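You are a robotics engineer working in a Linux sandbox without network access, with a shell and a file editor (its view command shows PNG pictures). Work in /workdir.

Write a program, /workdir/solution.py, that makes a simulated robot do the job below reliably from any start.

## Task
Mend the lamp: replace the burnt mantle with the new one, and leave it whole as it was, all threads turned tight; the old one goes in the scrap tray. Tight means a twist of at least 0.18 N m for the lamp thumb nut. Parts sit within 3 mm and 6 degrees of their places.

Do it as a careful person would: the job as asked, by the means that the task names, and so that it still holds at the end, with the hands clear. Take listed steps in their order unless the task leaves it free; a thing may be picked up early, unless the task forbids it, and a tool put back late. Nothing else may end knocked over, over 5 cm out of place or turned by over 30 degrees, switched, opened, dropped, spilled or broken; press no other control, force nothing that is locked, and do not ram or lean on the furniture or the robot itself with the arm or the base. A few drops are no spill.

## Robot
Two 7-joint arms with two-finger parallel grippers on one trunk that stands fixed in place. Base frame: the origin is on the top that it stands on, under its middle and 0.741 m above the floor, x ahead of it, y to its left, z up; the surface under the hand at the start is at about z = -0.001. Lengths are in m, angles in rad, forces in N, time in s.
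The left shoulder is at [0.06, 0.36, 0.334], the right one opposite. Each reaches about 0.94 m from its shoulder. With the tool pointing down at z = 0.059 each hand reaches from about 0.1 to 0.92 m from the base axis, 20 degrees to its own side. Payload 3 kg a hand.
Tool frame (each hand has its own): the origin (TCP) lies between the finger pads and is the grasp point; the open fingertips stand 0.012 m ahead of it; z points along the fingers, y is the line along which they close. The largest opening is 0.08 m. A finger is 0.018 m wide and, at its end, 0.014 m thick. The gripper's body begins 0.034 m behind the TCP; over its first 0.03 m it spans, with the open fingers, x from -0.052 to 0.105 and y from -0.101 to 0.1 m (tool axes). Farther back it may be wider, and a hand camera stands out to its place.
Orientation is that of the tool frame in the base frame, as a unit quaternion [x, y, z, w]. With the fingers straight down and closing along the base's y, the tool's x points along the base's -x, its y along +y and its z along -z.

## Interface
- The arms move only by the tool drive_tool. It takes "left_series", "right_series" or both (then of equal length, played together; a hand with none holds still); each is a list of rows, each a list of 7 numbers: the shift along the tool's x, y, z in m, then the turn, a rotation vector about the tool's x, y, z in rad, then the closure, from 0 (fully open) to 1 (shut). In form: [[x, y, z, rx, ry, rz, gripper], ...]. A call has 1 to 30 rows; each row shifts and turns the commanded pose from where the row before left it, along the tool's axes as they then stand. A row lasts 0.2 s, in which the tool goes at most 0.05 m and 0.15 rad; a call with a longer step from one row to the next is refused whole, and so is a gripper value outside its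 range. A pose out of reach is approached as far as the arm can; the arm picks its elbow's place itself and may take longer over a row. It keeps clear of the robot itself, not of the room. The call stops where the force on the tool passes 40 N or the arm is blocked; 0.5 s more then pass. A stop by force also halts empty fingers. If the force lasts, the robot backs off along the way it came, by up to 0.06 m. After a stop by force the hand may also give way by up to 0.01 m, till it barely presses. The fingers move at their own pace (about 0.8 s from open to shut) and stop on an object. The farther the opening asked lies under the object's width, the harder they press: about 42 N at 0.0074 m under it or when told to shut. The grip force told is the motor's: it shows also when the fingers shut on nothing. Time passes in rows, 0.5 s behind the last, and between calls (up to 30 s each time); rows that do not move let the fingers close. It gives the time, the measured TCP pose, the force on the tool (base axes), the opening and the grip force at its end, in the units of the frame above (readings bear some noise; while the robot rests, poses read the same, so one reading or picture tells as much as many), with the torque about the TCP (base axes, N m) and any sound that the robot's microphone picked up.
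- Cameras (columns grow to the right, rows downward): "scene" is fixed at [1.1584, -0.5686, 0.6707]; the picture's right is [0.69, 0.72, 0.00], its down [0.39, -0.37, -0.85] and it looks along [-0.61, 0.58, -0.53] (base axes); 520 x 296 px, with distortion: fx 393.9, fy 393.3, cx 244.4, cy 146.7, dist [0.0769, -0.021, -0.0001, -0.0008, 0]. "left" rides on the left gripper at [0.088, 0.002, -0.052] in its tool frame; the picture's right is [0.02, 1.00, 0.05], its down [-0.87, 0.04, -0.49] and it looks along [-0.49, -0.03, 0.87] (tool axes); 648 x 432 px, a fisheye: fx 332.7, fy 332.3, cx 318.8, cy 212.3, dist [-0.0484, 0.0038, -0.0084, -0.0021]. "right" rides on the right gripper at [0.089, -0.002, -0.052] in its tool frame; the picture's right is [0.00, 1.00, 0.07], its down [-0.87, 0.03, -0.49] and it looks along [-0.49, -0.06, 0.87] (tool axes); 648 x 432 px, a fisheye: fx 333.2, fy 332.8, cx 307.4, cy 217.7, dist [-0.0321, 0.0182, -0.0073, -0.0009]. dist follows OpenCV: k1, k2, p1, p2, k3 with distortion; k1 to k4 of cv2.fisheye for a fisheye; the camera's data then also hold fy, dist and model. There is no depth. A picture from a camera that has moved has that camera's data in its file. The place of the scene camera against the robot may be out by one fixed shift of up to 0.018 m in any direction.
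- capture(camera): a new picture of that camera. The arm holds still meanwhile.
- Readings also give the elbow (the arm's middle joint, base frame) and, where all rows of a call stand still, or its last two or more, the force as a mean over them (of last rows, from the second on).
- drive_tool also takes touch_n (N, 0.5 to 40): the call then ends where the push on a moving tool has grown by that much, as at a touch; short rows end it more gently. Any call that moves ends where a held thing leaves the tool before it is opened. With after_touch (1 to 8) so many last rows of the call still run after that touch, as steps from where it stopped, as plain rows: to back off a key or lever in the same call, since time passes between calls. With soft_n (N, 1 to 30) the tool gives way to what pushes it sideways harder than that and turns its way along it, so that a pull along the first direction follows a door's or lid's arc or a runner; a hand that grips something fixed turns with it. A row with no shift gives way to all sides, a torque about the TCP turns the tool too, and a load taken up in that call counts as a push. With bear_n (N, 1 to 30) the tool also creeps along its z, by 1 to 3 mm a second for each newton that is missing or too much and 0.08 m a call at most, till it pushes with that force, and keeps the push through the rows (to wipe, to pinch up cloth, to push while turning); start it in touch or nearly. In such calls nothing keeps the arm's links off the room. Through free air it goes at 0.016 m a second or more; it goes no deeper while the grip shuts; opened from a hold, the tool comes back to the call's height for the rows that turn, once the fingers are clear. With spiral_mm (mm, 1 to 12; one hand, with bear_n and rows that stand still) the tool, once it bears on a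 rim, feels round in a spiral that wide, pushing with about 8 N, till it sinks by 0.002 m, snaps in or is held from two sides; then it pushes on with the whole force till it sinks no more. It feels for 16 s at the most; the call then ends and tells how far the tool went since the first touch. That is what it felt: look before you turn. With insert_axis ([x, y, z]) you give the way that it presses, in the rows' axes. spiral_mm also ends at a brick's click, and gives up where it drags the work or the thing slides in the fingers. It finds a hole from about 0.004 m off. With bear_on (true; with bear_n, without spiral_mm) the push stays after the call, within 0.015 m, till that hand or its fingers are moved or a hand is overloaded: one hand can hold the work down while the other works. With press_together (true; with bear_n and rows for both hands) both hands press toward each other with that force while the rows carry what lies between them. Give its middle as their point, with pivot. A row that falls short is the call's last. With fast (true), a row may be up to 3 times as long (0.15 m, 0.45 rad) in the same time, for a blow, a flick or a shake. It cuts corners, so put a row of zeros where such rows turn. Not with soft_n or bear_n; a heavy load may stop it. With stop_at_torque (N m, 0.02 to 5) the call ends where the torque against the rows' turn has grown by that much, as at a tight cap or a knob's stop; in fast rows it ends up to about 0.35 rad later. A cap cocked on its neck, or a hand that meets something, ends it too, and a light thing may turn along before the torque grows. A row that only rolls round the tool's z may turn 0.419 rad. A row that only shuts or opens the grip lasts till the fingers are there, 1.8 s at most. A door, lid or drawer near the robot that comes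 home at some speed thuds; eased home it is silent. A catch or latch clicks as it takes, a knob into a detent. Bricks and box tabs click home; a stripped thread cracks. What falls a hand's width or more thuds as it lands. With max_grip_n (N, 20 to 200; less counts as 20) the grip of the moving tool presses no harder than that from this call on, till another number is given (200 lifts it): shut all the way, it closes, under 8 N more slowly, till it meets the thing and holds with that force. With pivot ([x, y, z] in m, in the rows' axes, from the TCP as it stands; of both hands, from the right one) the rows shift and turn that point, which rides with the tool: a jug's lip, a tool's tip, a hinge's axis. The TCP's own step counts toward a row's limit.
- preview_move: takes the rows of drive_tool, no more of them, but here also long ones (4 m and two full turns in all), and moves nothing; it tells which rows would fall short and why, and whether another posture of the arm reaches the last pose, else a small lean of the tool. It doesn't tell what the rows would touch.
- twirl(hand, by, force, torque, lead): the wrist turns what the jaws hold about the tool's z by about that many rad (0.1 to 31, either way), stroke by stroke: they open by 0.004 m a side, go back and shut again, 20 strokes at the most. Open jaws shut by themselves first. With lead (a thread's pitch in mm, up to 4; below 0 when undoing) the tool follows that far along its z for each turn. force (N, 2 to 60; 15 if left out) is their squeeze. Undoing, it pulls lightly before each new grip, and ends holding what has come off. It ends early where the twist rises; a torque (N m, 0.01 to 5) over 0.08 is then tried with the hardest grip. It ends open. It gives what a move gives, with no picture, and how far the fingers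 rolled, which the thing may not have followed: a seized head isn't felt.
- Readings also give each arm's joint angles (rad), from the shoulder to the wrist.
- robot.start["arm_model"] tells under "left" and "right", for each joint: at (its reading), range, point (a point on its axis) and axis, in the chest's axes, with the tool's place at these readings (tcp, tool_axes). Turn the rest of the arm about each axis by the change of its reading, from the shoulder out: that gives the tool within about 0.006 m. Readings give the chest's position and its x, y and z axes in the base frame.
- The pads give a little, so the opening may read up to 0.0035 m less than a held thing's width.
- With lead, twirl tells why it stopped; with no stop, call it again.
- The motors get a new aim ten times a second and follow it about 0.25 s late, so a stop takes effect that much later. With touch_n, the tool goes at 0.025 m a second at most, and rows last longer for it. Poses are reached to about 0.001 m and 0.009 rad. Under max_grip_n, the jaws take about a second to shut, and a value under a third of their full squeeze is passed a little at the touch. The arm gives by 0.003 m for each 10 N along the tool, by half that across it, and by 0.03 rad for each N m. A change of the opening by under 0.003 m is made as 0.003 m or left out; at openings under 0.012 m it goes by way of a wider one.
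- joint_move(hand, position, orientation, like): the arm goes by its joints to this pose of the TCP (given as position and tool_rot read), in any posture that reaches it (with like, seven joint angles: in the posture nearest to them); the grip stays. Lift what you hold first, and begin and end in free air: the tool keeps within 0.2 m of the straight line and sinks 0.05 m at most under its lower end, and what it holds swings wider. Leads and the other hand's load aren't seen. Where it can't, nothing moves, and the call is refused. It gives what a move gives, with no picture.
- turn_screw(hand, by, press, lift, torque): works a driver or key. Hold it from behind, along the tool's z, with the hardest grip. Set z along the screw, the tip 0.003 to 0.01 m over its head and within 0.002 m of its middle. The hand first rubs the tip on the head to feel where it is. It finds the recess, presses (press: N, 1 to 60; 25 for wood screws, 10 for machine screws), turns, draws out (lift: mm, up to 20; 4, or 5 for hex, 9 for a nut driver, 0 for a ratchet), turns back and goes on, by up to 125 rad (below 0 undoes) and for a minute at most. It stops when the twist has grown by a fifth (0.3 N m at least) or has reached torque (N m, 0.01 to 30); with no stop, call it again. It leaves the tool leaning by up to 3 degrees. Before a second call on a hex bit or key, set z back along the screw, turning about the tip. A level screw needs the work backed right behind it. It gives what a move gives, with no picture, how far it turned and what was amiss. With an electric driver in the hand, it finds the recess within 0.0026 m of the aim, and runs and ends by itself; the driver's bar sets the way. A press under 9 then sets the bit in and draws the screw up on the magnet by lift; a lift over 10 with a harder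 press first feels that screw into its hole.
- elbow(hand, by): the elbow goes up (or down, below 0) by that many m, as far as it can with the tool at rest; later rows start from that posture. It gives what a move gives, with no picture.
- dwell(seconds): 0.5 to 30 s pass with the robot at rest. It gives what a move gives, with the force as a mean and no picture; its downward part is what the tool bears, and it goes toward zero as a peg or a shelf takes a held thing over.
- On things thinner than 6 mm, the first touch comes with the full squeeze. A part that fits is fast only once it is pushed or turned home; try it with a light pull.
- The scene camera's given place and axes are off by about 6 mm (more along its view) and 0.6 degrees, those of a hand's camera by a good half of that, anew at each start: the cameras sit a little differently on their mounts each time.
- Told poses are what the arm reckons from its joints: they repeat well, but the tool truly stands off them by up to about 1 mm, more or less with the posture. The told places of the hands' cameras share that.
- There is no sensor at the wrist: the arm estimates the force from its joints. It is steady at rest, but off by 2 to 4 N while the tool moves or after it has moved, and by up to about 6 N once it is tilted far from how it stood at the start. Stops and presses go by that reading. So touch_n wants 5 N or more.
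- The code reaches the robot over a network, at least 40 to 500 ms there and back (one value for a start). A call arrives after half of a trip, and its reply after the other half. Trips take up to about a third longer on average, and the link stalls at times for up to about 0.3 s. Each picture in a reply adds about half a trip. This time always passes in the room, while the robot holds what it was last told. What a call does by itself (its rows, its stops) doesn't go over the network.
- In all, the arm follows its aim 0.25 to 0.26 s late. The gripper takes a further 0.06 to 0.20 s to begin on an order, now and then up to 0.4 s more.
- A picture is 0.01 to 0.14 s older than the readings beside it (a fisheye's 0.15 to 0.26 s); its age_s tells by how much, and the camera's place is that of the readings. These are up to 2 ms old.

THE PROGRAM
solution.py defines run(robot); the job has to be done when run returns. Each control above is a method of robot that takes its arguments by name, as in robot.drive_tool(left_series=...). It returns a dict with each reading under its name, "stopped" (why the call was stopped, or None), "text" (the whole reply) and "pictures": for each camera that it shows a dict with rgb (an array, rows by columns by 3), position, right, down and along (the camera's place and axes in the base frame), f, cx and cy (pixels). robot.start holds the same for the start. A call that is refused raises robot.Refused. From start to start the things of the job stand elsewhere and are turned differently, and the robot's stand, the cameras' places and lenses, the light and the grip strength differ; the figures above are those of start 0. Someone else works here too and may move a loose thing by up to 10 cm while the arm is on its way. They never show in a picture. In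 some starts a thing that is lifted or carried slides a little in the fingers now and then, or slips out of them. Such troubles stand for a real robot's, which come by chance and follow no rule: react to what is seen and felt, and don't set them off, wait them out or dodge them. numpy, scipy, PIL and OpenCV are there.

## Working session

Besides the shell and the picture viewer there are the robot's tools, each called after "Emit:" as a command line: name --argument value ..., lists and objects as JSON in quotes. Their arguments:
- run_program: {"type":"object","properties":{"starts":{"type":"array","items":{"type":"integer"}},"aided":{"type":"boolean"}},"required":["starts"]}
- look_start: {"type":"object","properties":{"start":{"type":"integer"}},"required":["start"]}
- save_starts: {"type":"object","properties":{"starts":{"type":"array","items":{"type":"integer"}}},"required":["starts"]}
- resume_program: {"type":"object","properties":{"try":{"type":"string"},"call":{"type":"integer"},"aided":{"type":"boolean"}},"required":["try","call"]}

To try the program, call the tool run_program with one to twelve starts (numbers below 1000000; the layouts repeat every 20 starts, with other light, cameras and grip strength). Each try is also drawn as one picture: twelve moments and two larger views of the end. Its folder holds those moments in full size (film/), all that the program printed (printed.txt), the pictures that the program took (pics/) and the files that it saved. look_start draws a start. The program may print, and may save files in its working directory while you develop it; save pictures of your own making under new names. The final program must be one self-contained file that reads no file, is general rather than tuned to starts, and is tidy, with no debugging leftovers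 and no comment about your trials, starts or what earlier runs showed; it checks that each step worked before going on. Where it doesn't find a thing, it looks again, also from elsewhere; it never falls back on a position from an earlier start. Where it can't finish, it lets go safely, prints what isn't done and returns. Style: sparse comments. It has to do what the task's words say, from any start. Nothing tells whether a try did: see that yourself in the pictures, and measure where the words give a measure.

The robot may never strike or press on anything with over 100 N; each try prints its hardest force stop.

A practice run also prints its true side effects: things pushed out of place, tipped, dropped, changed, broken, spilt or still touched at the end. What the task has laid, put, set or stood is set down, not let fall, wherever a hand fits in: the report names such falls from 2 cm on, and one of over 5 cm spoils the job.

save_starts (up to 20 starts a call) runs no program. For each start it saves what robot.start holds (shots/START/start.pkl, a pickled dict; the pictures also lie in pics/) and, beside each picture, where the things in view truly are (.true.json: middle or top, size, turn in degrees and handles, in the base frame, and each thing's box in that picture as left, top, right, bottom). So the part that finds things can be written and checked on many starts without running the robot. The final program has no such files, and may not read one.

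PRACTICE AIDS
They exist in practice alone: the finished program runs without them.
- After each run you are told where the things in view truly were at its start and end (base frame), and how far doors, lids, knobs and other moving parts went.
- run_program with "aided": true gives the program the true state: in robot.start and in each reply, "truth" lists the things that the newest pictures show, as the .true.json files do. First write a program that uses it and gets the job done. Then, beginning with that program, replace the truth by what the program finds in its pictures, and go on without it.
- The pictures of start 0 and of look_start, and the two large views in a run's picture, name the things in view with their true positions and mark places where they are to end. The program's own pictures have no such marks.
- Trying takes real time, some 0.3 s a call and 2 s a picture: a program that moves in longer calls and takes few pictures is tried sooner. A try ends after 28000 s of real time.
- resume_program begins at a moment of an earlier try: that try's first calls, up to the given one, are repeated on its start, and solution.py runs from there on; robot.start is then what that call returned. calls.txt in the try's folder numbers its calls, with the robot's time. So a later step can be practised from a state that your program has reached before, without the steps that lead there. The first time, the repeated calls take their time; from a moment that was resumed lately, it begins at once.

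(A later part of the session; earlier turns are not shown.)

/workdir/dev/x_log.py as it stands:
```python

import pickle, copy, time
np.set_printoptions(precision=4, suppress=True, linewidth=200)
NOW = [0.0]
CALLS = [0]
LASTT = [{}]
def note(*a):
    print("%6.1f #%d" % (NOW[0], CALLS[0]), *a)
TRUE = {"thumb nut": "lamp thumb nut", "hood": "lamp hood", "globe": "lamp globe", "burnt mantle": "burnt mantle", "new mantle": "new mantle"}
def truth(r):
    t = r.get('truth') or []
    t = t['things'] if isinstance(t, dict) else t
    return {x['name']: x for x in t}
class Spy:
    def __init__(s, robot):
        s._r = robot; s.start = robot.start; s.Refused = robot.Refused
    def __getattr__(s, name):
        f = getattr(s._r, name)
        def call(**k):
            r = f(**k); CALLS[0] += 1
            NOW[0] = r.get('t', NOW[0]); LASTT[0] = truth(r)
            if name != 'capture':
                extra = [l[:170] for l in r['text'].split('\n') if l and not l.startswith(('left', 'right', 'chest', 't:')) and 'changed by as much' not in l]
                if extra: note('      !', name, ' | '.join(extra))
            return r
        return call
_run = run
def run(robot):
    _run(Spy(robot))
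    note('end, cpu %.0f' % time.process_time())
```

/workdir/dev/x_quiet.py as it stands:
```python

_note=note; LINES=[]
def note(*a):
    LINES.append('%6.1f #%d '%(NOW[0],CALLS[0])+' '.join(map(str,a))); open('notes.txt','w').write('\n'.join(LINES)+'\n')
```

```bash
cd /workdir/dev && wc -l p*.py x_*.py && cat build.sh && cat p0_head.py p1_motion.py
```

```text
   59 p0_head.py
  150 p1_motion.py
  173 p2_arm.py
  127 p3_bench.py
  160 p4_view.py
  141 p5_fit.py
  271 p6_eyes.py
  546 p7_job.py
   54 x_aided.py
   30 x_log.py
    5 x_quiet.py
   22 x_rec.py
 1738 total
#!/bin/sh
cd /workdir/dev && cat p[0-9]_*.py x_log.py x_rec.py "$@" x_quiet.py > ../solution.py && python3 -c "exec(open('/workdir/solution.py').read())"
"""Replace the burnt mantle of a paraffin lamp."""

import itertools
import time
from collections import namedtuple
from contextlib import suppress
from functools import cached_property, partial

import cv2
import numpy as np
from scipy import ndimage
from scipy.optimize import least_squares
from scipy.sparse.csgraph import dijkstra
from scipy.spatial.transform import Rotation

UP = np.array([0.0, 0.0, 1.0])
DOWNWARD = np.diag([-1.0, 1.0, -1.0])
OPENING = 0.08
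FINGERTIP = np.array([0.009, 0.0, 0.012])
SLANT = np.pi / 4


class Failed(Exception):
    """A step cannot be completed."""


class Lost(Exception):
    """The fingers do not have the part that they should hold."""


def spin(vector):
    return Rotation.from_rotvec(vector).as_matrix()


def spin_of(matrix):
    return Rotation.from_matrix(matrix).as_rotvec()


def norm(v):
    return np.linalg.norm(v, axis=-1)


def unit(v):
    v = np.asarray(v, float)
    return v / (norm(v)[..., None] + 1e-12)


def wrap(angle):
    return (angle + np.pi) % (2 * np.pi) - np.pi


def heading(angle):
    angle = np.asarray(angle, float)
    return np.stack([np.cos(angle), np.sin(angle), 0 * angle], -1)


def at_height(point, z):
    return np.array([point[0], point[1], z])


# ---------------------------------------------------------------- motion

class Pose:
    """A tool pose. The yaw is not wrapped, so it also tells how the wrist is wound."""

    def __init__(self, p, yaw, lean=0.0):
        self.p = np.array(p, float)
        self.yaw = float(yaw)
        self.lean = np.array([0.0, lean, 0.0] if np.isscalar(lean) else lean, float)
        self.R = spin(self.yaw * UP) @ DOWNWARD @ spin(self.lean)

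    @classmethod
    def of(cls, p, R, near):
        yaw = near + wrap(np.arctan2(-R[0, 1], R[1, 1]) - near)
        return cls(p, yaw, spin_of((spin(yaw * UP) @ DOWNWARD).T @ R))

    def shifted(self, by):
        return Pose(self.p + by, self.yaw, self.lean)

    def raised(self, by):
        return self.shifted(by * UP)

    def toward(self, other, t):
        return Pose(self.p + t * (other.p - self.p), self.yaw + t * (other.yaw - self.yaw),
                    self.lean + t * (other.lean - self.lean))

    def line_to(self, other, step=0.04, turn=0.14):
        angle = abs(other.yaw - self.yaw) + norm(other.lean - self.lean)
        n = int(np.ceil(max(1, norm(other.p - self.p) / step, angle / turn)))
        return [self.toward(other, (i + 1) / n) for i in range(n)]


class Post(namedtuple("Post", "foot radius top")):
    """An upright cylinder to keep clear of."""

    def distance(self, points):
        side = norm(points[..., :2] - np.asarray(self.foot)[:2]) - self.radius
        over = points[..., 2] - self.top
        return np.hypot(side.clip(0), over.clip(0)) + np.maximum(side, over).clip(max=0)


class Block(namedtuple("Block", "middle axes half")):
    """A box to keep clear of."""

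    def distance(self, points):
        out = np.abs((points - self.middle) @ self.axes) - self.half
        return norm(out.clip(0)) + out.max(-1).clip(max=0)


class Balls(namedtuple("Balls", "middles radii")):
    """Spheres to keep clear of."""

    def distance(self, points):
        return (norm(points[..., None, :] - self.middles) - self.radii).min(-1)


def clearance(middles, radii, obstacles):
    gap = np.ones(middles.shape[:-2])
    for obstacle in obstacles:
        gap = np.minimum(gap, (obstacle.distance(middles) - radii).min(-1))
    return gap


class Kinematics:
    """Postures of one arm, for many tool poses at once."""

    # Spheres over the hand (x, y, z, radius in the tool frame) and over the forearm
    # (back from the wrist, to the side, radius).
    HAND = np.array(
        [[0, y, z, 0.012] for y in (-0.007, 0, 0.007) for z in (0, -0.02)]
        + [[0, y, z, 0.024] for y in np.linspace(-0.08, 0.08, 7) for z in (-0.055, -0.085)]
        + [[0.09, 0, -0.055, 0.02], [0.055, 0, -0.07, 0.012], [-0.035, 0, -0.06, 0.024],
           [0, 0, -0.13, 0.047], [0, 0, -0.19, 0.052], [0, 0, -0.24, 0.052],
           [0, -0.06, -0.125, 0.033], [0, 0.06, -0.125, 0.033]])
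    FINGERS = 6
    FOREARM = np.array([[0, 0, 0.06], [0, 0.07, 0.06], [0.07, 0.09, 0.038], [0.12, 0.085, 0.038],
                        [0.18, 0.05, 0.05], [0.22, 0, 0.06], [0.29, 0, 0.06]])

    def __init__(self, start, hand):
        model = start["arm_model"][hand]
        chest, axes = np.array(start["chest position"]), np.array(start["chest axes"])
        self.at = np.array(model["at"])
        self.low, self.high = np.array(model["range"]).T
        self.points = np.array(model["point"]) @ axes + chest
        self.axes = unit(np.array(model["axis"]) @ axes)
        self.tcp = np.array(model["tcp"]) @ axes + chest
        self.tool = spin(spin_of((np.array(model["tool_axes"]) @ axes).T))
        self.shoulder = self.points[0]
        self.mirror = np.sign(self.axes[0, 2])

    def forward(self, q):
        R, t = np.tile(np.eye(3), (len(q), 1, 1)), np.zeros((len(q), 3))
        points, axes = [], []
        for point, axis, angle in zip(self.points, self.axes, (q - self.at).T):
            points.append(R @ point + t)
            axes.append(R @ axis)
            K = np.cross(np.eye(3), axis)
            angle = angle[:, None, None]
            R = R @ (np.eye(3) + np.sin(angle) * K + (1 - np.cos(angle)) * (K @ K))
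            t = points[-1] - R @ point
        return np.stack(points, 1), np.stack(axes, 1), R @ self.tcp + t, R @ self.tool

    def approach(self, q, p, R, rounds=3):
        """Move the postures q toward the poses; gives them with what is left to go."""
        for i in range(rounds + 1):
            points, axes, tcp, tool = self.forward(q)
            error = np.hstack([p - tcp, 0.2 * spin_of(R @ tool.transpose(0, 2, 1))])
            if i == rounds:
                return q, norm(error)
            Jt = np.concatenate([np.cross(axes, tcp[:, None] - points), 0.2 * axes], 2)
            J = Jt.transpose(0, 2, 1)
            rest = -0.3 * q * np.eye(7)[2]
            wanted = error[..., None] - J @ rest[..., None]
            change = rest + (Jt @ np.linalg.solve(J @ Jt + 1e-4 * np.eye(6), wanted))[..., 0]
            change /= np.maximum(1, np.abs(change).max(1, keepdims=True) / 0.3)
            q = np.clip(q + change, self.low, self.high)

    def bearing(self, p):
        return np.arctan2(p[..., 1] - self.shoulder[1], p[..., 0] - self.shoulder[0])

    def postures(self, poses):
        """The elbow-up posture for each pose, and how awkward it is."""
        p, yaw, lean = (np.array([getattr(pose, key) for pose in poses]) for key in ("p", "yaw", "lean"))
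        q = np.tile([0, 0.3, 0, 2.0, 0, np.pi - 2.3, 0], (len(poses), 1))
        q[:, 0], q[:, 6] = self.mirror * self.bearing(p), self.mirror * (self.bearing(p) - yaw)
        origin = self.forward(q)[2]
        for t in (0.2, 0.4, 0.6, 0.8, 1, 1, 1):
            R = spin(yaw[:, None] * UP) @ DOWNWARD @ spin(t * lean)
            q, miss = self.approach(q, origin + t * (p - origin), R)
        return q, self.strain(q) + miss / 0.0005

    def strain(self, q):
        """Grows near joint limits, a stretched elbow and a straight wrist."""
        margin = np.minimum(q - self.low, self.high - q)
        return (((0.45 - margin).clip(0) / 0.25) ** 2).sum(1) \
            + ((1.2 - np.abs(q[:, 3])).clip(0) / 0.5) ** 2 \
            + ((0.6 - q[:, 5]).clip(0) / 0.5) ** 2 + 0.2 * q[:, 2] ** 2

    def body(self, q, opening, load=None):
        """Spheres that cover the hand, its load and the links."""
        points, axes, tcp, tool = self.forward(q)
        spheres = self.HAND.copy() if load is None else np.vstack([self.HAND, np.column_stack(load)])
        spheres[:self.FINGERS, 1] += np.sign(spheres[:self.FINGERS, 1]) * opening / 2
        hand = tcp[:, None] + spheres[:, :3] @ tool.transpose(0, 2, 1)
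        forearm = points[:, 5:6] + self.mirror * (self.FOREARM[:, 1:2] * axes[:, 5:6]
                                                  - self.FOREARM[:, :1] * axes[:, 4:5])
        return (np.concatenate([hand, forearm, points[:, 3:4]], 1),
                np.concatenate([spheres[:, 3], self.FOREARM[:, 2], [0.1]]))
```

```bash
cd /workdir/dev && cat p2_arm.py p3_bench.py
```

```text
class Arm:
    """One arm, driven through absolute poses."""

    def __init__(self, robot, hand):
        self.robot, self.hand = robot, hand
        self.kin = Kinematics(robot.start, hand)
        self.closure = self.held_width = 0.0
        self.read(robot.start)

    def read(self, reply, expected=None):
        def get(name):
            return np.array(reply[f"{self.hand}_{name}"])

        self.joints, self.force, self.torque = get("joint angles"), get("wrist_force"), get("wrist_torque")
        self.width = float(get("width"))
        wound = self.kin.bearing(get("position")) - self.kin.mirror * self.joints[6]
        self.pose = Pose.of(get("position"), Rotation.from_quat(get("tool_rot")).as_matrix(), wound)
        # The aim is the commanded pose that rows start from; readings pull it back slowly.
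        self.aim = self.pose
        if expected is not None and not reply["stopped"] and self.is_at(expected):
            self.aim = Pose.of(expected.p, expected.R, self.pose.yaw).toward(self.pose, 0.3)
        return reply["stopped"]

    def is_at(self, pose, within=0.003):
        return norm(self.pose.p - pose.p) < within and norm(spin_of(self.pose.R.T @ pose.R)) < 10 * within

    def call(self, control, expected=None, **arguments):
        stopped = self.read(control(**arguments), expected)
        if self.held_width and "left the tool" in (stopped or ""):
            self.shut()
        if self.width < self.held_width - 0.007:
            raise Lost
        return stopped

    def drive(self, poses, **options):
        """Go through the poses, one row each; gives the reason of a stop, if any."""
        rows = [[*(a.R.T @ (b.p - a.p)).tolist(), *spin_of(a.R.T @ b.R).tolist(), self.closure]
                for a, b in zip([self.aim, *poses], poses)]
        for i in range(0, len(rows), 30):
            series = {f"{self.hand}_series": rows[i:i + 30]}
            stopped = self.call(self.robot.drive_tool, poses[i:i + 30][-1], **series, **options)
            if stopped:
                return stopped
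        return None

    def move(self, *goals, step=0.04, turn=0.14, **options):
        legs = [a.line_to(b, step, turn) for a, b in zip([self.aim, *goals], goals)]
        return self.drive(list(itertools.chain(*legs)), **options)

    def go(self, *goals, step=0.015):
        if self.move(*goals, step=step) and self.move(goals[-1], step=step / 2):
            raise Failed("the hand is blocked")

    def settle(self, goal, within=0.0003):
        for _ in range(3):
            if norm((goal.p - self.pose.p)[:2]) < within and self.is_at(goal, 0.001):
                return None
            self.aim = self.aim.toward(self.pose, 0.4)
            stopped = self.move(goal, step=0.02)
            if stopped:
                return stopped
        return None

    def roll(self, angle, pace, advance=0.0, **options):
        """Turn about the tool's own axis, clockwise seen from above."""
        n = int(abs(angle) / pace) + 1
        start = self.aim
        return self.drive([Pose.of(start.p + t * advance * start.R[:, 2], start.R @ spin(t * angle * UP),
                                   start.yaw - t * angle) for t in np.arange(1, n + 1) / n], **options)

    def open(self, width=OPENING):
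        self.held_width = 0.0
        closure = float(np.clip(1 - width / OPENING, 0, 1))
        if closure != self.closure or abs(self.width - width) > 0.003:
            self.closure = closure
            self.drive([self.aim])

    def shut(self, squeeze=20):
        self.closure = 1.0
        self.drive([self.aim], max_grip_n=squeeze)

    def body(self):
        middles, radii = self.kin.body(self.joints[None], self.width)
        points, axes = (found[0] for found in self.kin.forward(self.joints[None])[:2])
        upper_arm = [points[1] + 0.065 * axes[1], points[1] - 0.065 * axes[1], (points[1] + points[3]) / 2]
        return Balls(np.vstack([middles[0], upper_arm]), np.append(radii, [0.07] * 3))

    def yaws(self, point, step=0.15):
        """The yaws that the wrist can be wound to over a point."""
        return self.kin.bearing(point) - self.kin.mirror * np.arange(self.kin.low[6], self.kin.high[6], step)

    def swing(self, pose, posture):
        try:
            return self.call(self.robot.joint_move, hand=self.hand, position=pose.p.tolist(), like=posture.tolist(),
                             orientation=Rotation.from_matrix(pose.R).as_quat().tolist())
        except self.robot.Refused:
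            return self.move(pose)

    def route(self, goal, obstacles, load=None):
        """Poses and postures along the cheapest way to the goal, and the least clearance on it."""
        start = self.pose
        poses = [start, goal] + [end.raised(h) for end in (start, goal) for h in (0.05, 0.12, 0.2, 0.3)]
        for t, turn, z, out in itertools.product((0, 0.5, 1), (0, 0.5, 1), (0.3, 0.43), (-0.12, 0, 0.12)):
            p, turned = start.toward(goal, t).p, start.toward(goal, turn)
            poses.append(Pose(at_height(p, z) + out * heading(self.kin.bearing(p)), turned.yaw, turned.lean))
        q, effort = self.kin.postures(poses)
        q[0] = self.joints
        gaps = clearance(*self.kin.body(q, self.width, load), obstacles)
        costs = 0.25 + 0.25 * np.abs(q[:, None] - q).max(-1) + crowding(gaps) + 0.5 * effort
        checked = {}
        while True:
            before, path = dijkstra(costs, indices=0, return_predecessors=True)[1], [1]
            while path[0]:
                path.insert(0, before[path[0]])
            legs = list(zip(path, path[1:]))
            if all(leg in checked for leg in legs):
                return [(poses[j], q[j]) for _, j in legs], min(checked[leg] for leg in legs) - min(gaps[0], 0)
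            for i, j in set(legs) - set(checked):
                along = np.linspace(q[i], q[j], 4 + int(np.abs(q[i] - q[j]).max() / 0.06))
                gap = clearance(*self.kin.body(along, self.width, load), obstacles)
                tcp = self.kin.forward(along)[2]
                strays = norm(tcp - np.linspace(tcp[0], tcp[-1], len(tcp))).max() > 0.16 \
                    or tcp[:, 2].min() < tcp[[0, -1], 2].min() - 0.035
                costs[i, j] += 1e3 * strays + crowding(gap.min()) - crowding(gaps[[i, j]].min()) \
                    + 0.03 * crowding(gap).sum()
                checked[i, j] = gap.min()


def crowding(gap):
    return ((0.05 - gap).clip(0) / 0.02) ** 2 + ((0.015 - gap).clip(0) / 0.004) ** 2 \
        + 3 * (0.1 - gap).clip(0)


Choice = namedtuple("Choice", "pose cost sweep")


class Options:
    """Poses to choose from, each reached from `lift` straight above."""

    def __init__(self, arm, poses, lift, opening, ground):
        self.poses = poses
        kin = arm.kin
        q, self.effort = kin.postures(poses)
        self.detour = 0.05 * np.abs(q - arm.joints).max(1)
        p, R = np.array([pose.p for pose in poses]), np.array([pose.R for pose in poses])
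        bodies = []
        for height in np.linspace(0, lift, 1 + int(np.ceil(lift / 0.035))):
            q, miss = kin.approach(q, p + height * UP, R)
            self.effort = np.maximum(self.effort, kin.strain(q) + miss / 0.0005)
            middles, self.radii = kin.body(q, opening)
            bodies.append(middles)
        self.middles = np.stack(bodies, 1)
        over_ground = clearance(bodies[0][:, kin.FINGERS:], self.radii[kin.FINGERS:], ground)
        self.effort += ((0.012 - over_ground).clip(0) / 0.003) ** 2

    def gaps(self, obstacles):
        return clearance(self.middles, self.radii, obstacles).min(1)

    def costs(self, obstacles):
        return self.effort + self.detour + crowding(self.gaps(obstacles))

    def best(self, obstacles):
        costs = self.costs(obstacles)
        i = np.argmin(costs)
        sweep = Balls(self.middles[i].reshape(-1, 3), np.tile(self.radii, self.middles.shape[1]))
        return Choice(self.poses[i], costs[i], sweep)

    def choose(self, obstacles):
        choice = self.best(obstacles)
        if clearance(*choice.sweep, obstacles) < -0.008:
            raise Failed("there is no room for the hand")
        return choice.pose

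# ---------------------------------------------------------------- the lamp and the bench

# Proportions at scale 1. A part is gripped `depth` under its top, where it is `width` wide,
# with the tool leaning by `lean`; `seat` is the height of its foot on the lamp, and
# `tilts` are the angles at which it can come to rest on the table.
Part = namedtuple("Part", "name height radius width depth lean seat tilts")
NUT = Part("thumb nut", 0.014, 0.013, 0.0255, 0.0015, 0.0, 0.1728, (0, 90, 180))
HOOD = Part("hood", 0.0317, 0.04, 0.0365, 0.005, 0.0, 0.1412, (0, 124))
GLOBE = Part("globe", 0.0688, 0.028, 0.0557, 0.009, SLANT, 0.0781, (0,))
BURNT = Part("burnt mantle", 0.041, 0.0126, 0.0245, 0.012, SLANT, 0.093, (0, 90))
FRESH = BURNT._replace(name="new mantle")
REACH_IN = 0.003
ROD_TOP = 0.1836
LEAD = 0.00114 / (2 * np.pi)
TRAY = np.array([0.062, 0.049, 0.0135])


class Place(namedtuple("Place", "foot axis", defaults=[UP])):
    """Where a round thing is."""

    def seen_from(self, pose):
        return Place((self.foot - pose.p) @ pose.R, self.axis @ pose.R)

    def carried_by(self, pose):
        return Place(pose.p + pose.R @ self.foot, pose.R @ self.axis)


def between(a, b):
    """The shortest turn from one direction to another."""
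    axis = np.cross(a, b) + [0, 1e-7, 0]
    return unit(axis) * np.arctan2(norm(axis), a @ b)


def upright_pose(grip, foot, yaw):
    """The pose that stands a thing, held at `grip` in the tool frame, on `foot`."""
    pose = Pose(foot, yaw, between(grip.axis, -UP))
    return pose.shifted(-pose.R @ grip.foot)


def awkwardness(part, grip):
    """How far a grip is from the lean that the part is fitted with."""
    return abs(between(grip.axis, -UP)[1] - part.lean)


class Bench:
    """What is known about the things on the table."""

    def __init__(self):
        self.scale = 1.07
        self.table = self.lamp = self.tray = self.leaflet = None
        # Fitted parts with how far they are from their seats, loose ones with their places.
        self.fitted = {part: np.zeros(3) for part in (BURNT, GLOBE, HOOD, NUT)}
        self.loose = {}

    def on_table(self, point):
        return at_height(point, self.lamp[2])

    def seat(self, part):
        return self.lamp + self.scale * part.seat * UP + self.fitted.get(part, 0)

    def rod_top(self):
        return self.lamp[2] + self.scale * ROD_TOP

    def slack(self):
        return self.fitted[NUT][2]

    def middle(self, part, place):
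        return place.foot + self.scale * part.height / 2 * place.axis

    def is_aside(self, part):
        return part in self.loose

    def is_scrapped(self, part):
        return part in self.loose and self.tray.distance(self.on_table(self.middle(part, self.loose[part]))) < 1e-6

    def is_on_rod(self, part):
        return part in self.fitted

    def is_seated(self, part):
        return part in self.fitted and norm(self.fitted[part]) < 0.0028

    def grip_of(self, part):
        axis = np.array([np.sin(part.lean), 0, -np.cos(part.lean)])
        return Place(REACH_IN * UP - self.scale * (part.height - part.depth) * axis, axis)

    def opening(self, part):
        return min(OPENING, self.scale * part.width + 0.02)

    def bulk(self, part, place):
        height, radius = self.scale * part.height, self.scale * part.radius
        ball = min(radius, height / 2)
        round_about = heading(np.arange(6) * np.pi / 3) @ spin(between(UP, place.axis)).T
        middles = [place.foot + h * place.axis + (radius - ball) * round_about for h in (ball, height - ball)]
        return Balls(np.vstack(middles), np.full(12, 1.15 * ball))

    def lamp_bulk(self, foot=None):
        foot = self.lamp if foot is None else foot
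        tiers = [(0.066, 0.06), (0.042, 0.087), (0.004, ROD_TOP)] \
            + [(part.radius, part.seat + part.height) for part in self.fitted]
        return [Post(foot, self.scale * r, foot[2] + self.scale * z) for r, z in tiers]

    def fixtures(self):
        mast = spin([0, -0.22, 0])
        found = [*self.leaflet, Post((0, 0), 0.05, 0.11),
                 Block(0.1 * UP + 0.4 * mast[:, 2], mast, np.array([0.018, 0.018, 0.4]))]
        for y in (-0.36, 0.36):
            found += [Post((0.06, y), 0.06, 0.4), Post((0.05, y), 0.08, 0.06), Post((-0.01, y), 0.09, 0.06),
                      Block(np.array([0.04, y, -0.02]), np.eye(3), np.array([0.12, 0.1, 0.02]))]
        return found

    def ground(self):
        return [Post((0, 0), 9.0, self.lamp[2]), self.tray]

    def obstacles(self, *but):
        return self.fixtures() + ([] if "lamp" in but else self.lamp_bulk()) \
            + ([] if "tray" in but else [self.tray]) \
            + [self.bulk(part, place) for part, place in self.loose.items() if part not in but]


def leaflet_blocks(front, yaw, width):
    """The leaning board and its base, from the middle of its front edge."""
    along, back = heading(yaw), heading(yaw + np.pi / 2)
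    slope = 0.866 * UP + 0.5 * back
    return [Block(front + 0.365 * width * slope, np.array([along, slope, np.cross(along, slope)]).T,
                  np.array([width / 2, 0.365 * width, 0.003])),
            Block(front + 0.229 * width * back, spin(yaw * UP), np.array([width / 2, 0.229 * width, 0.004]))]
```

```bash
cd /workdir/dev && cat p4_view.py p5_fit.py
```

```text
# ---------------------------------------------------------------- pictures

# Tints that edges are told by are directions in (lightness, blueness).
ANY, PALE, DARK, BLUE, BRASS = (0, 0), (1, 0), (-1, 0), (0, 1), (0, -1)
RED, PAPER = "red", "paper"


class View:
    """A picture with its camera."""

    def __init__(self, picture, arm=None):
        self.rgb = np.float32(picture["rgb"])
        self.hand, self.tool, self.opening = (arm.hand, arm.pose, arm.width) if arm else (None,) * 3
        self.focal = np.array([picture["f"], picture.get("fy", picture["f"])])
        self.centre = np.array([picture["cx"], picture["cy"]]) - 0.5
        self.fisheye = picture.get("model") == "fisheye"
        self.bend = [*list(picture.get("dist", []))[:4 if self.fisheye else 2][::-1], 1]
        axes = np.array([picture["right"], picture["down"], picture["along"]]).T
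        self.told = np.array(picture["position"]), spin(spin_of(axes))
        self.p, self.R = self.told
        self.load = []

    def correct(self, mount):
        """Apply a shift and a turn of the camera on its bracket."""
        self.p = self.told[0] + self.tool.R @ mount[:3]
        self.R = self.told[1] @ spin(mount[3:])

    def project(self, points):
        local = (points - self.p) @ self.R
        off = norm(local[..., :2]) + 1e-12
        angle = np.arctan2(off, local[..., 2])
        spread = angle.clip(max=1.3) if self.fisheye else np.tan(angle.clip(max=0.9))
        return local[..., :2] * (spread * np.polyval(self.bend, spread ** 2) / off)[..., None] * self.focal \
            + self.centre

    def rays(self, pixels):
        flat = (np.asarray(pixels) - self.centre) / self.focal
        spreads = np.linspace(0, 1.3, 200)
        spread = np.interp(norm(flat), spreads * np.polyval(self.bend, spreads ** 2), spreads)
        angle = np.asarray(spread if self.fisheye else np.arctan(spread))[..., None]
        return np.concatenate([unit(flat) * np.sin(angle), np.cos(angle)], -1) @ self.R.T

    def shows(self, points):
        """Whether points fall in the picture and are not behind the fingers."""
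        pixels = self.project(points)
        inside = ((pixels > 2) & (pixels < np.array(self.rgb.shape[1::-1]) - 3)).all(-1)
        if self.tool is None:
            return inside
        inside &= norm(pixels - self.centre) < 0.51 * self.rgb.shape[1]
        eye, ray = (self.p - self.tool.p) @ self.tool.R, (points - self.p) @ self.tool.R + 1e-12
        for side in (-1, 1):
            for box in (((-0.011, -0.001, -0.02), (0.011, 0.017, 0.014)),
                        ((-0.012, 0.0, -0.06), (0.012, 0.034, -0.01)),
                        ((-0.03, -0.05, -0.06), (0.03, 0.1, -0.033))):
                corners = (np.array(box) + [0, self.opening / 2, 0]) * [1, side, 1]
                a, b = (corners[0] - eye) / ray, (corners[1] - eye) / ray
                enter, leave = np.minimum(a, b).max(-1), np.maximum(a, b).min(-1)
                inside &= (enter > leave) | (enter > 1) | (leave < 0)
        return inside

    def sample(self, image, pixels):
        flat = np.float32(pixels).reshape(-1, 2)
        padded = np.pad(flat, ((0, 1024 - len(flat) % 1024), (0, 0))).reshape(-1, 1024, 2)
        values = cv2.remap(image, padded, None, cv2.INTER_LINEAR, borderMode=cv2.BORDER_REPLICATE)
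        return values.reshape(-1, *image.shape[2:])[:len(flat)].reshape(pixels.shape[:-1] + image.shape[2:])

    def at(self, image, points):
        return self.sample(image, self.project(points))

    @cached_property
    def colours(self):
        """How blue, red, pale and so on each pixel is; unknown behind the fingers."""
        pixels = np.moveaxis(np.indices(self.rgb.shape[:2])[::-1, ::2, ::2], 0, -1)
        shown = cv2.resize(np.uint8(self.shows(self.p + self.rays(pixels))), self.rgb.shape[1::-1])
        r, g, b = np.where(shown, np.moveaxis(np.log(blur(self.rgb, 0.8) + 8), -1, 0), np.nan)
        return {BLUE: (b - r).clip(0.15, 0.55) / 0.25, RED: (r - g).clip(0.35, 0.7) / 0.25, BRASS: (g - b) / 0.35,
                PAPER: (b - np.nanpercentile(b, 55)).clip(0.1, 0.6) / 0.4, PALE: (2 * b - r) / 0.6, DARK: -r / 0.6}

    def pixel_size(self, point):
        return norm(point - self.p) / self.focal[0]

    @cached_property
    def slopes(self):
        """Relative gradients of lightness and of blue against yellow."""
        light, blue = blur(self.rgb.mean(-1), 0.9), blur(self.rgb[..., 2] - self.rgb[..., 0], 1.3) / 2
        level = blur(light, 10) + 15
        return np.dstack([np.gradient(image, axis=axis) / level for image in (light, blue) for axis in (1, 0)])

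    def edges(self, pixels, normals, tints):
        """Strength and likeness of edges across which the tint falls off along the normal."""
        slopes = self.sample(self.slopes, pixels)
        across = slopes[..., 0::2] * normals[..., :1] + slopes[..., 1::2] * normals[..., 1:]
        power, total = (across ** 2).sum(-1), (slopes ** 2).sum(-1)
        power *= (across * tints).sum(-1) <= 0
        return np.sqrt(power), (2 * power - total).clip(0) / (total + 0.015 ** 2)


def blur(image, sigma):
    return cv2.GaussianBlur(np.float32(image), (0, 0), sigma)


def grid(*axes):
    return np.stack(np.meshgrid(*axes), -1).reshape(-1, len(axes))


def ring_pairs(height, inside, outside, count=12):
    out = heading(np.arange(count) * 2 * np.pi / count)
    return np.stack([inside * out, outside * out]) + height * UP


def frame_pairs(half, bands, count):
    along = (np.arange(count) + 0.5) / count * 2 - 1
    border = np.vstack([grid(along, (-1, 1), [0]), grid((-1, 1), along, [0])])
    return np.stack([np.vstack([border * half + side * band * np.trunc(border) for band in bands])
                     for side in (-1, 1)])


def locate(views, colour, pairs, guesses, steps, count=1, face=UP):
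    """The best (x, y, z, yaw, size) for a figure whose first points show more of a colour than its second."""

    def contrast(trials):
        if len(trials) > 2000:
            return np.concatenate([contrast(half) for half in np.array_split(trials, 2)])
        turns = spin(trials[:, 3:4] * UP).transpose(0, 2, 1)
        points = trials[:, None, :3] + pairs[:, None] @ (trials[:, 4, None, None] * turns)
        return sum(np.nan_to_num(np.tanh(np.subtract(*view.at(view.colours[colour], points)))).mean(1)
                   * ((unit(view.p - trials[:, :3]) * (face @ turns)).sum(1) > 0.15) for view in views)

    scores, found = contrast(guesses), []
    moves = grid(*[(-step, 0, step) if step else [0] for step in steps])
    for _ in range(count):
        best = guesses[np.argmax(scores)]
        scores[norm((guesses - best)[:, :2]) < 0.025] = -1
        for pace in (0.6, 0.6, 0.4, 0.4, 0.2, 0.2, 0.1, 0.1, 0.05, 0.05):
            best = best + pace * moves[np.argmax(contrast(best + pace * moves))]
        found.append((contrast(best[None])[0], best))
    return sorted(found, key=lambda candidate: -candidate[0])


class Table:
    """The table top: where two pictures from different places agree when laid on its plane."""

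    CELL, CORNER = 0.003, np.array([-0.1, -0.7])

    def __init__(self, pairs, level):
        cells = np.moveaxis(np.indices((400, 467)), 0, -1) * self.CELL + self.CORNER
        points = np.dstack([cells, np.full(cells.shape[:2], level)])
        found = np.zeros(cells.shape[:2], bool)
        for pair in pairs:
            flat = [np.log(view.at(blur(view.rgb, 0.7), points).sum(-1) + 10) for view in pair]
            a, b = (np.tanh((blur(image, 1) - blur(image, 3)) / 0.02) for image in flat)
            agree = blur(a * b, 7) > 0.55 * (blur(a * a + b * b, 7) / 2 + 0.01)
            found |= agree & pair[0].shows(points) & pair[1].shows(points)
        self.depth = ndimage.distance_transform_edt(np.pad(ndimage.binary_fill_holes(found)[1:-1, 1:-1], 1))

    def inside(self, points):
        """How far the points lie inside the edge."""
        cells = (points[..., :2] - self.CORNER) / self.CELL
        return self.CELL * ndimage.map_coordinates(self.depth, np.moveaxis(cells, -1, 0), order=0) - 0.02

# ---------------------------------------------------------------- fitting round things

# A form is a profile of (height, radius) corners with its tint, and its sharp rims as
# (height, radius, tint inside), all in mm.
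Form = namedtuple("Form", "profile tint rims")
SOCK = [(0, 10.3), (7, 10.3), (12, 12), (20, 12.5), (29, 12), (34, 10.3), (41, 10.3)]
TANK = Form([(0, 54), (30, 53), (45, 45), (56, 20), (72, 15), (73, 33.5), (78, 33.5)], None,
            [(86.2, 33.65, PALE), (85.1, 30.4, DARK)])
ROD = Form([(93, 3.4), (183.2, 3.4)], BRASS, [(183.2, 3.4, BRASS)])
FORMS = {
    NUT: Form([(0, 8), (3.9, 8), (3.9, 13), (14, 13)], BRASS,
              [(14, 13, ANY), (14, 3.85, DARK), (3.9, 13, BRASS), (0, 8, ANY), (0, 3.85, DARK)]),
    HOOD: Form([(1.7, 40), (15.8, 18.55), (31.75, 18.55)], BLUE,
               [(1.7, 40.05, BLUE), (31.75, 18.55, ANY), (31.75, 4.2, DARK)]),
    GLOBE: Form([(0, 0), (68.8, 0)], None,
                [(68.5, 27.55, PALE), (67.7, 25.3, DARK), (2.2, 27.55, PALE), (1.4, 25.35, DARK)]),
    FRESH: Form(SOCK, PALE, [(41, 10.3, PALE), (39.9, 4.25, DARK), (0, 10.3, PALE)]),
    BURNT: Form(SOCK, DARK, [(41, 10.3, ANY), (39.9, 4.25, DARK), (0, 10.3, DARK)]),
}


class Solid:
    """A form somewhere in the room."""

    def __init__(self, form, place, scale):
        self.form, self.foot = form, place.foot
        self.axes = 0.001 * scale * spin(between(UP, place.axis))

    def world(self, points):
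        return self.foot + points @ self.axes.T

    def local(self, points):
        return (points - self.foot) @ np.linalg.inv(self.axes).T

    def hides(self, eye, points):
        heights, radii = np.array(self.form.profile, float).T
        start = self.local(points)
        ray = unit(self.local(eye) - start)
        size = np.hypot(radii.max(), heights[-1] / 2)
        nearest = ((heights[-1] / 2 * UP - start) * ray).sum(-1, keepdims=True)
        along = start[:, None] + (nearest + np.arange(-size, size, 1.5)).clip(1.5)[..., None] * ray[:, None]
        return (norm(along[..., :2]) < np.interp(along[..., 2] + 0.2, heights, radii, 0, 0) - 0.3).any(1)

    def contour(self, eye):
        """Points of the rims and of the silhouette, with their tangents and tints."""
        found = []
        for height, radius, tint in self.form.rims:
            out = heading(np.linspace(0, 2 * np.pi, int(24 + 1.5 * radius), endpoint=False))
            found += [(radius * o + height * UP, (-o[1], o[0], 0), tint) for o in out]
        eye = self.local(eye)
        for (h0, r0), (h1, r1) in zip(self.form.profile, self.form.profile[1:]) if self.form.tint else ():
            slope = (r1 - r0) / (h1 - h0 + 1e-9)
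            facing = (r0 + slope * (eye[2] - h0)) / norm(eye[:2])
            for side in (-1, 1) if abs(facing) < 0.7 else ():
                out = heading(np.arctan2(eye[1], eye[0]) + side * np.arccos(facing))
                found += [((r0 + slope * (h - h0)) * out + h * UP, slope * out + UP, self.form.tint)
                          for h in np.arange(h0 + 0.75, h1, 1.5)]
        return [np.array(column, float) for column in zip(*found)]

    def depth(self):
        """How far it reaches under the middle of its foot."""
        lowest = self.axes[2]
        return max(r * norm(lowest[:2]) - h * lowest[2] for h, r in [(0, 0), *self.form.profile])


class Outline:
    """The part of a solid's contour that a view shows."""

    def __init__(self, view, solid, hiders=()):
        points, tangents, tints = solid.contour(view.p)
        seen = view.shows(solid.world(points))
        for hider in {solid, *hiders, *view.load}:
            seen &= ~hider.hides(view.p, solid.world(points))
        self.view, self.points, self.tints = view, points[seen], tints[seen]
        self.pixels = self.project(solid)
        normals = unit(view.project(solid.world(self.points + 0.1 * tangents[seen])) - self.pixels) @ [[0, 1], [-1, 0]]
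        outward = self.pixels - view.project(solid.world(self.points * UP))
        self.normals = normals * np.sign((normals * outward).sum(-1, keepdims=True))
        self.weights = None

    def project(self, solid, shifts=0.0):
        return self.view.project(solid.world(self.points) + shifts)

    def likeness(self, solid, shifts=0.0):
        return self.view.edges(self.project(solid, shifts), self.normals, self.tints)[1]

    def snap(self, reach):
        """Move each point to the clearest edge within reach."""
        steps = np.arange(-reach - 1, reach + 1.01, 0.25)
        strength, likeness = self.view.edges(self.pixels + steps[:, None, None] * self.normals, self.normals, self.tints)
        strength = ndimage.gaussian_filter1d(strength, 2, axis=0, mode="nearest")
        peaks = (strength[4:-4] > strength[3:-5]) & (strength[4:-4] >= strength[5:-3])
        merit = peaks * (likeness * np.sqrt(strength) * np.exp(-0.5 * (steps[:, None] / reach) ** 2))[4:-4]
        best = 4 + merit.argmax(0)
        self.pixels = self.pixels + steps[best, None] * self.normals
        self.weights = likeness[best, np.arange(len(best))] * merit.any(0)
        return self

    def misfit(self, solid):
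        return ((self.project(solid) - self.pixels) * self.normals).sum(-1)


def adjust(misfit, weights, x, spread, tolerances):
    """Robust least squares for parameters that are expected within their spread of zero."""
    for tolerance in tolerances:
        r = misfit(x)
        J = np.array([(misfit(x + 1e-3 * step) - r) / 1e-3 for step in np.diag(spread)])
        w = weights / (1 + (r / tolerance) ** 2)
        x = x - spread * np.linalg.solve((J * w) @ J.T + np.eye(len(x)), J @ (w * r) + x / spread)
    return x


Fit = namedtuple("Fit", "x score scores outlines")


def fit(view, model, spread, x, hiders=()):
    """Fit the solids `model(x)` to a view's edges."""

    def misfit(trial):
        moved = model(trial)
        return np.concatenate([outline.misfit(moved[i]) for i, outline in outlines])

    for reach in (4, 2, 1.5):
        solids = model(x)
        outlines = [(i, Outline(view, solid, [*solids, *hiders]).snap(reach)) for i, solid in enumerate(solids)]
        weights = np.concatenate([outline.weights for _, outline in outlines])
        x = adjust(misfit, weights, x, np.array(spread), (0.6 * reach, 0.4 * reach))
    solids = model(x)
    matched = np.array([outline.weights @ np.exp(-outline.misfit(solids[i]) ** 2) for i, outline in outlines])
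    counts = np.array([len(outline.weights) for _, outline in outlines])
    return Fit(x, matched.sum() / (counts.sum() + 10), matched / (counts + 10), outlines)


def sweep(view, solids, directions, reach, hiders=()):
    """The shift along the directions at which the solids best match a view's edges."""
    step = 1.5 * view.pixel_size(solids[-1].foot)
    shifts = grid(*[np.arange(-reach, reach, step)] * len(directions)) @ directions
    score = sum(Outline(view, solid, [*solids, *hiders]).likeness(solid, shifts[:, None]).sum(-1)
                for solid in solids)
    return shifts[np.argmax(score)]
```

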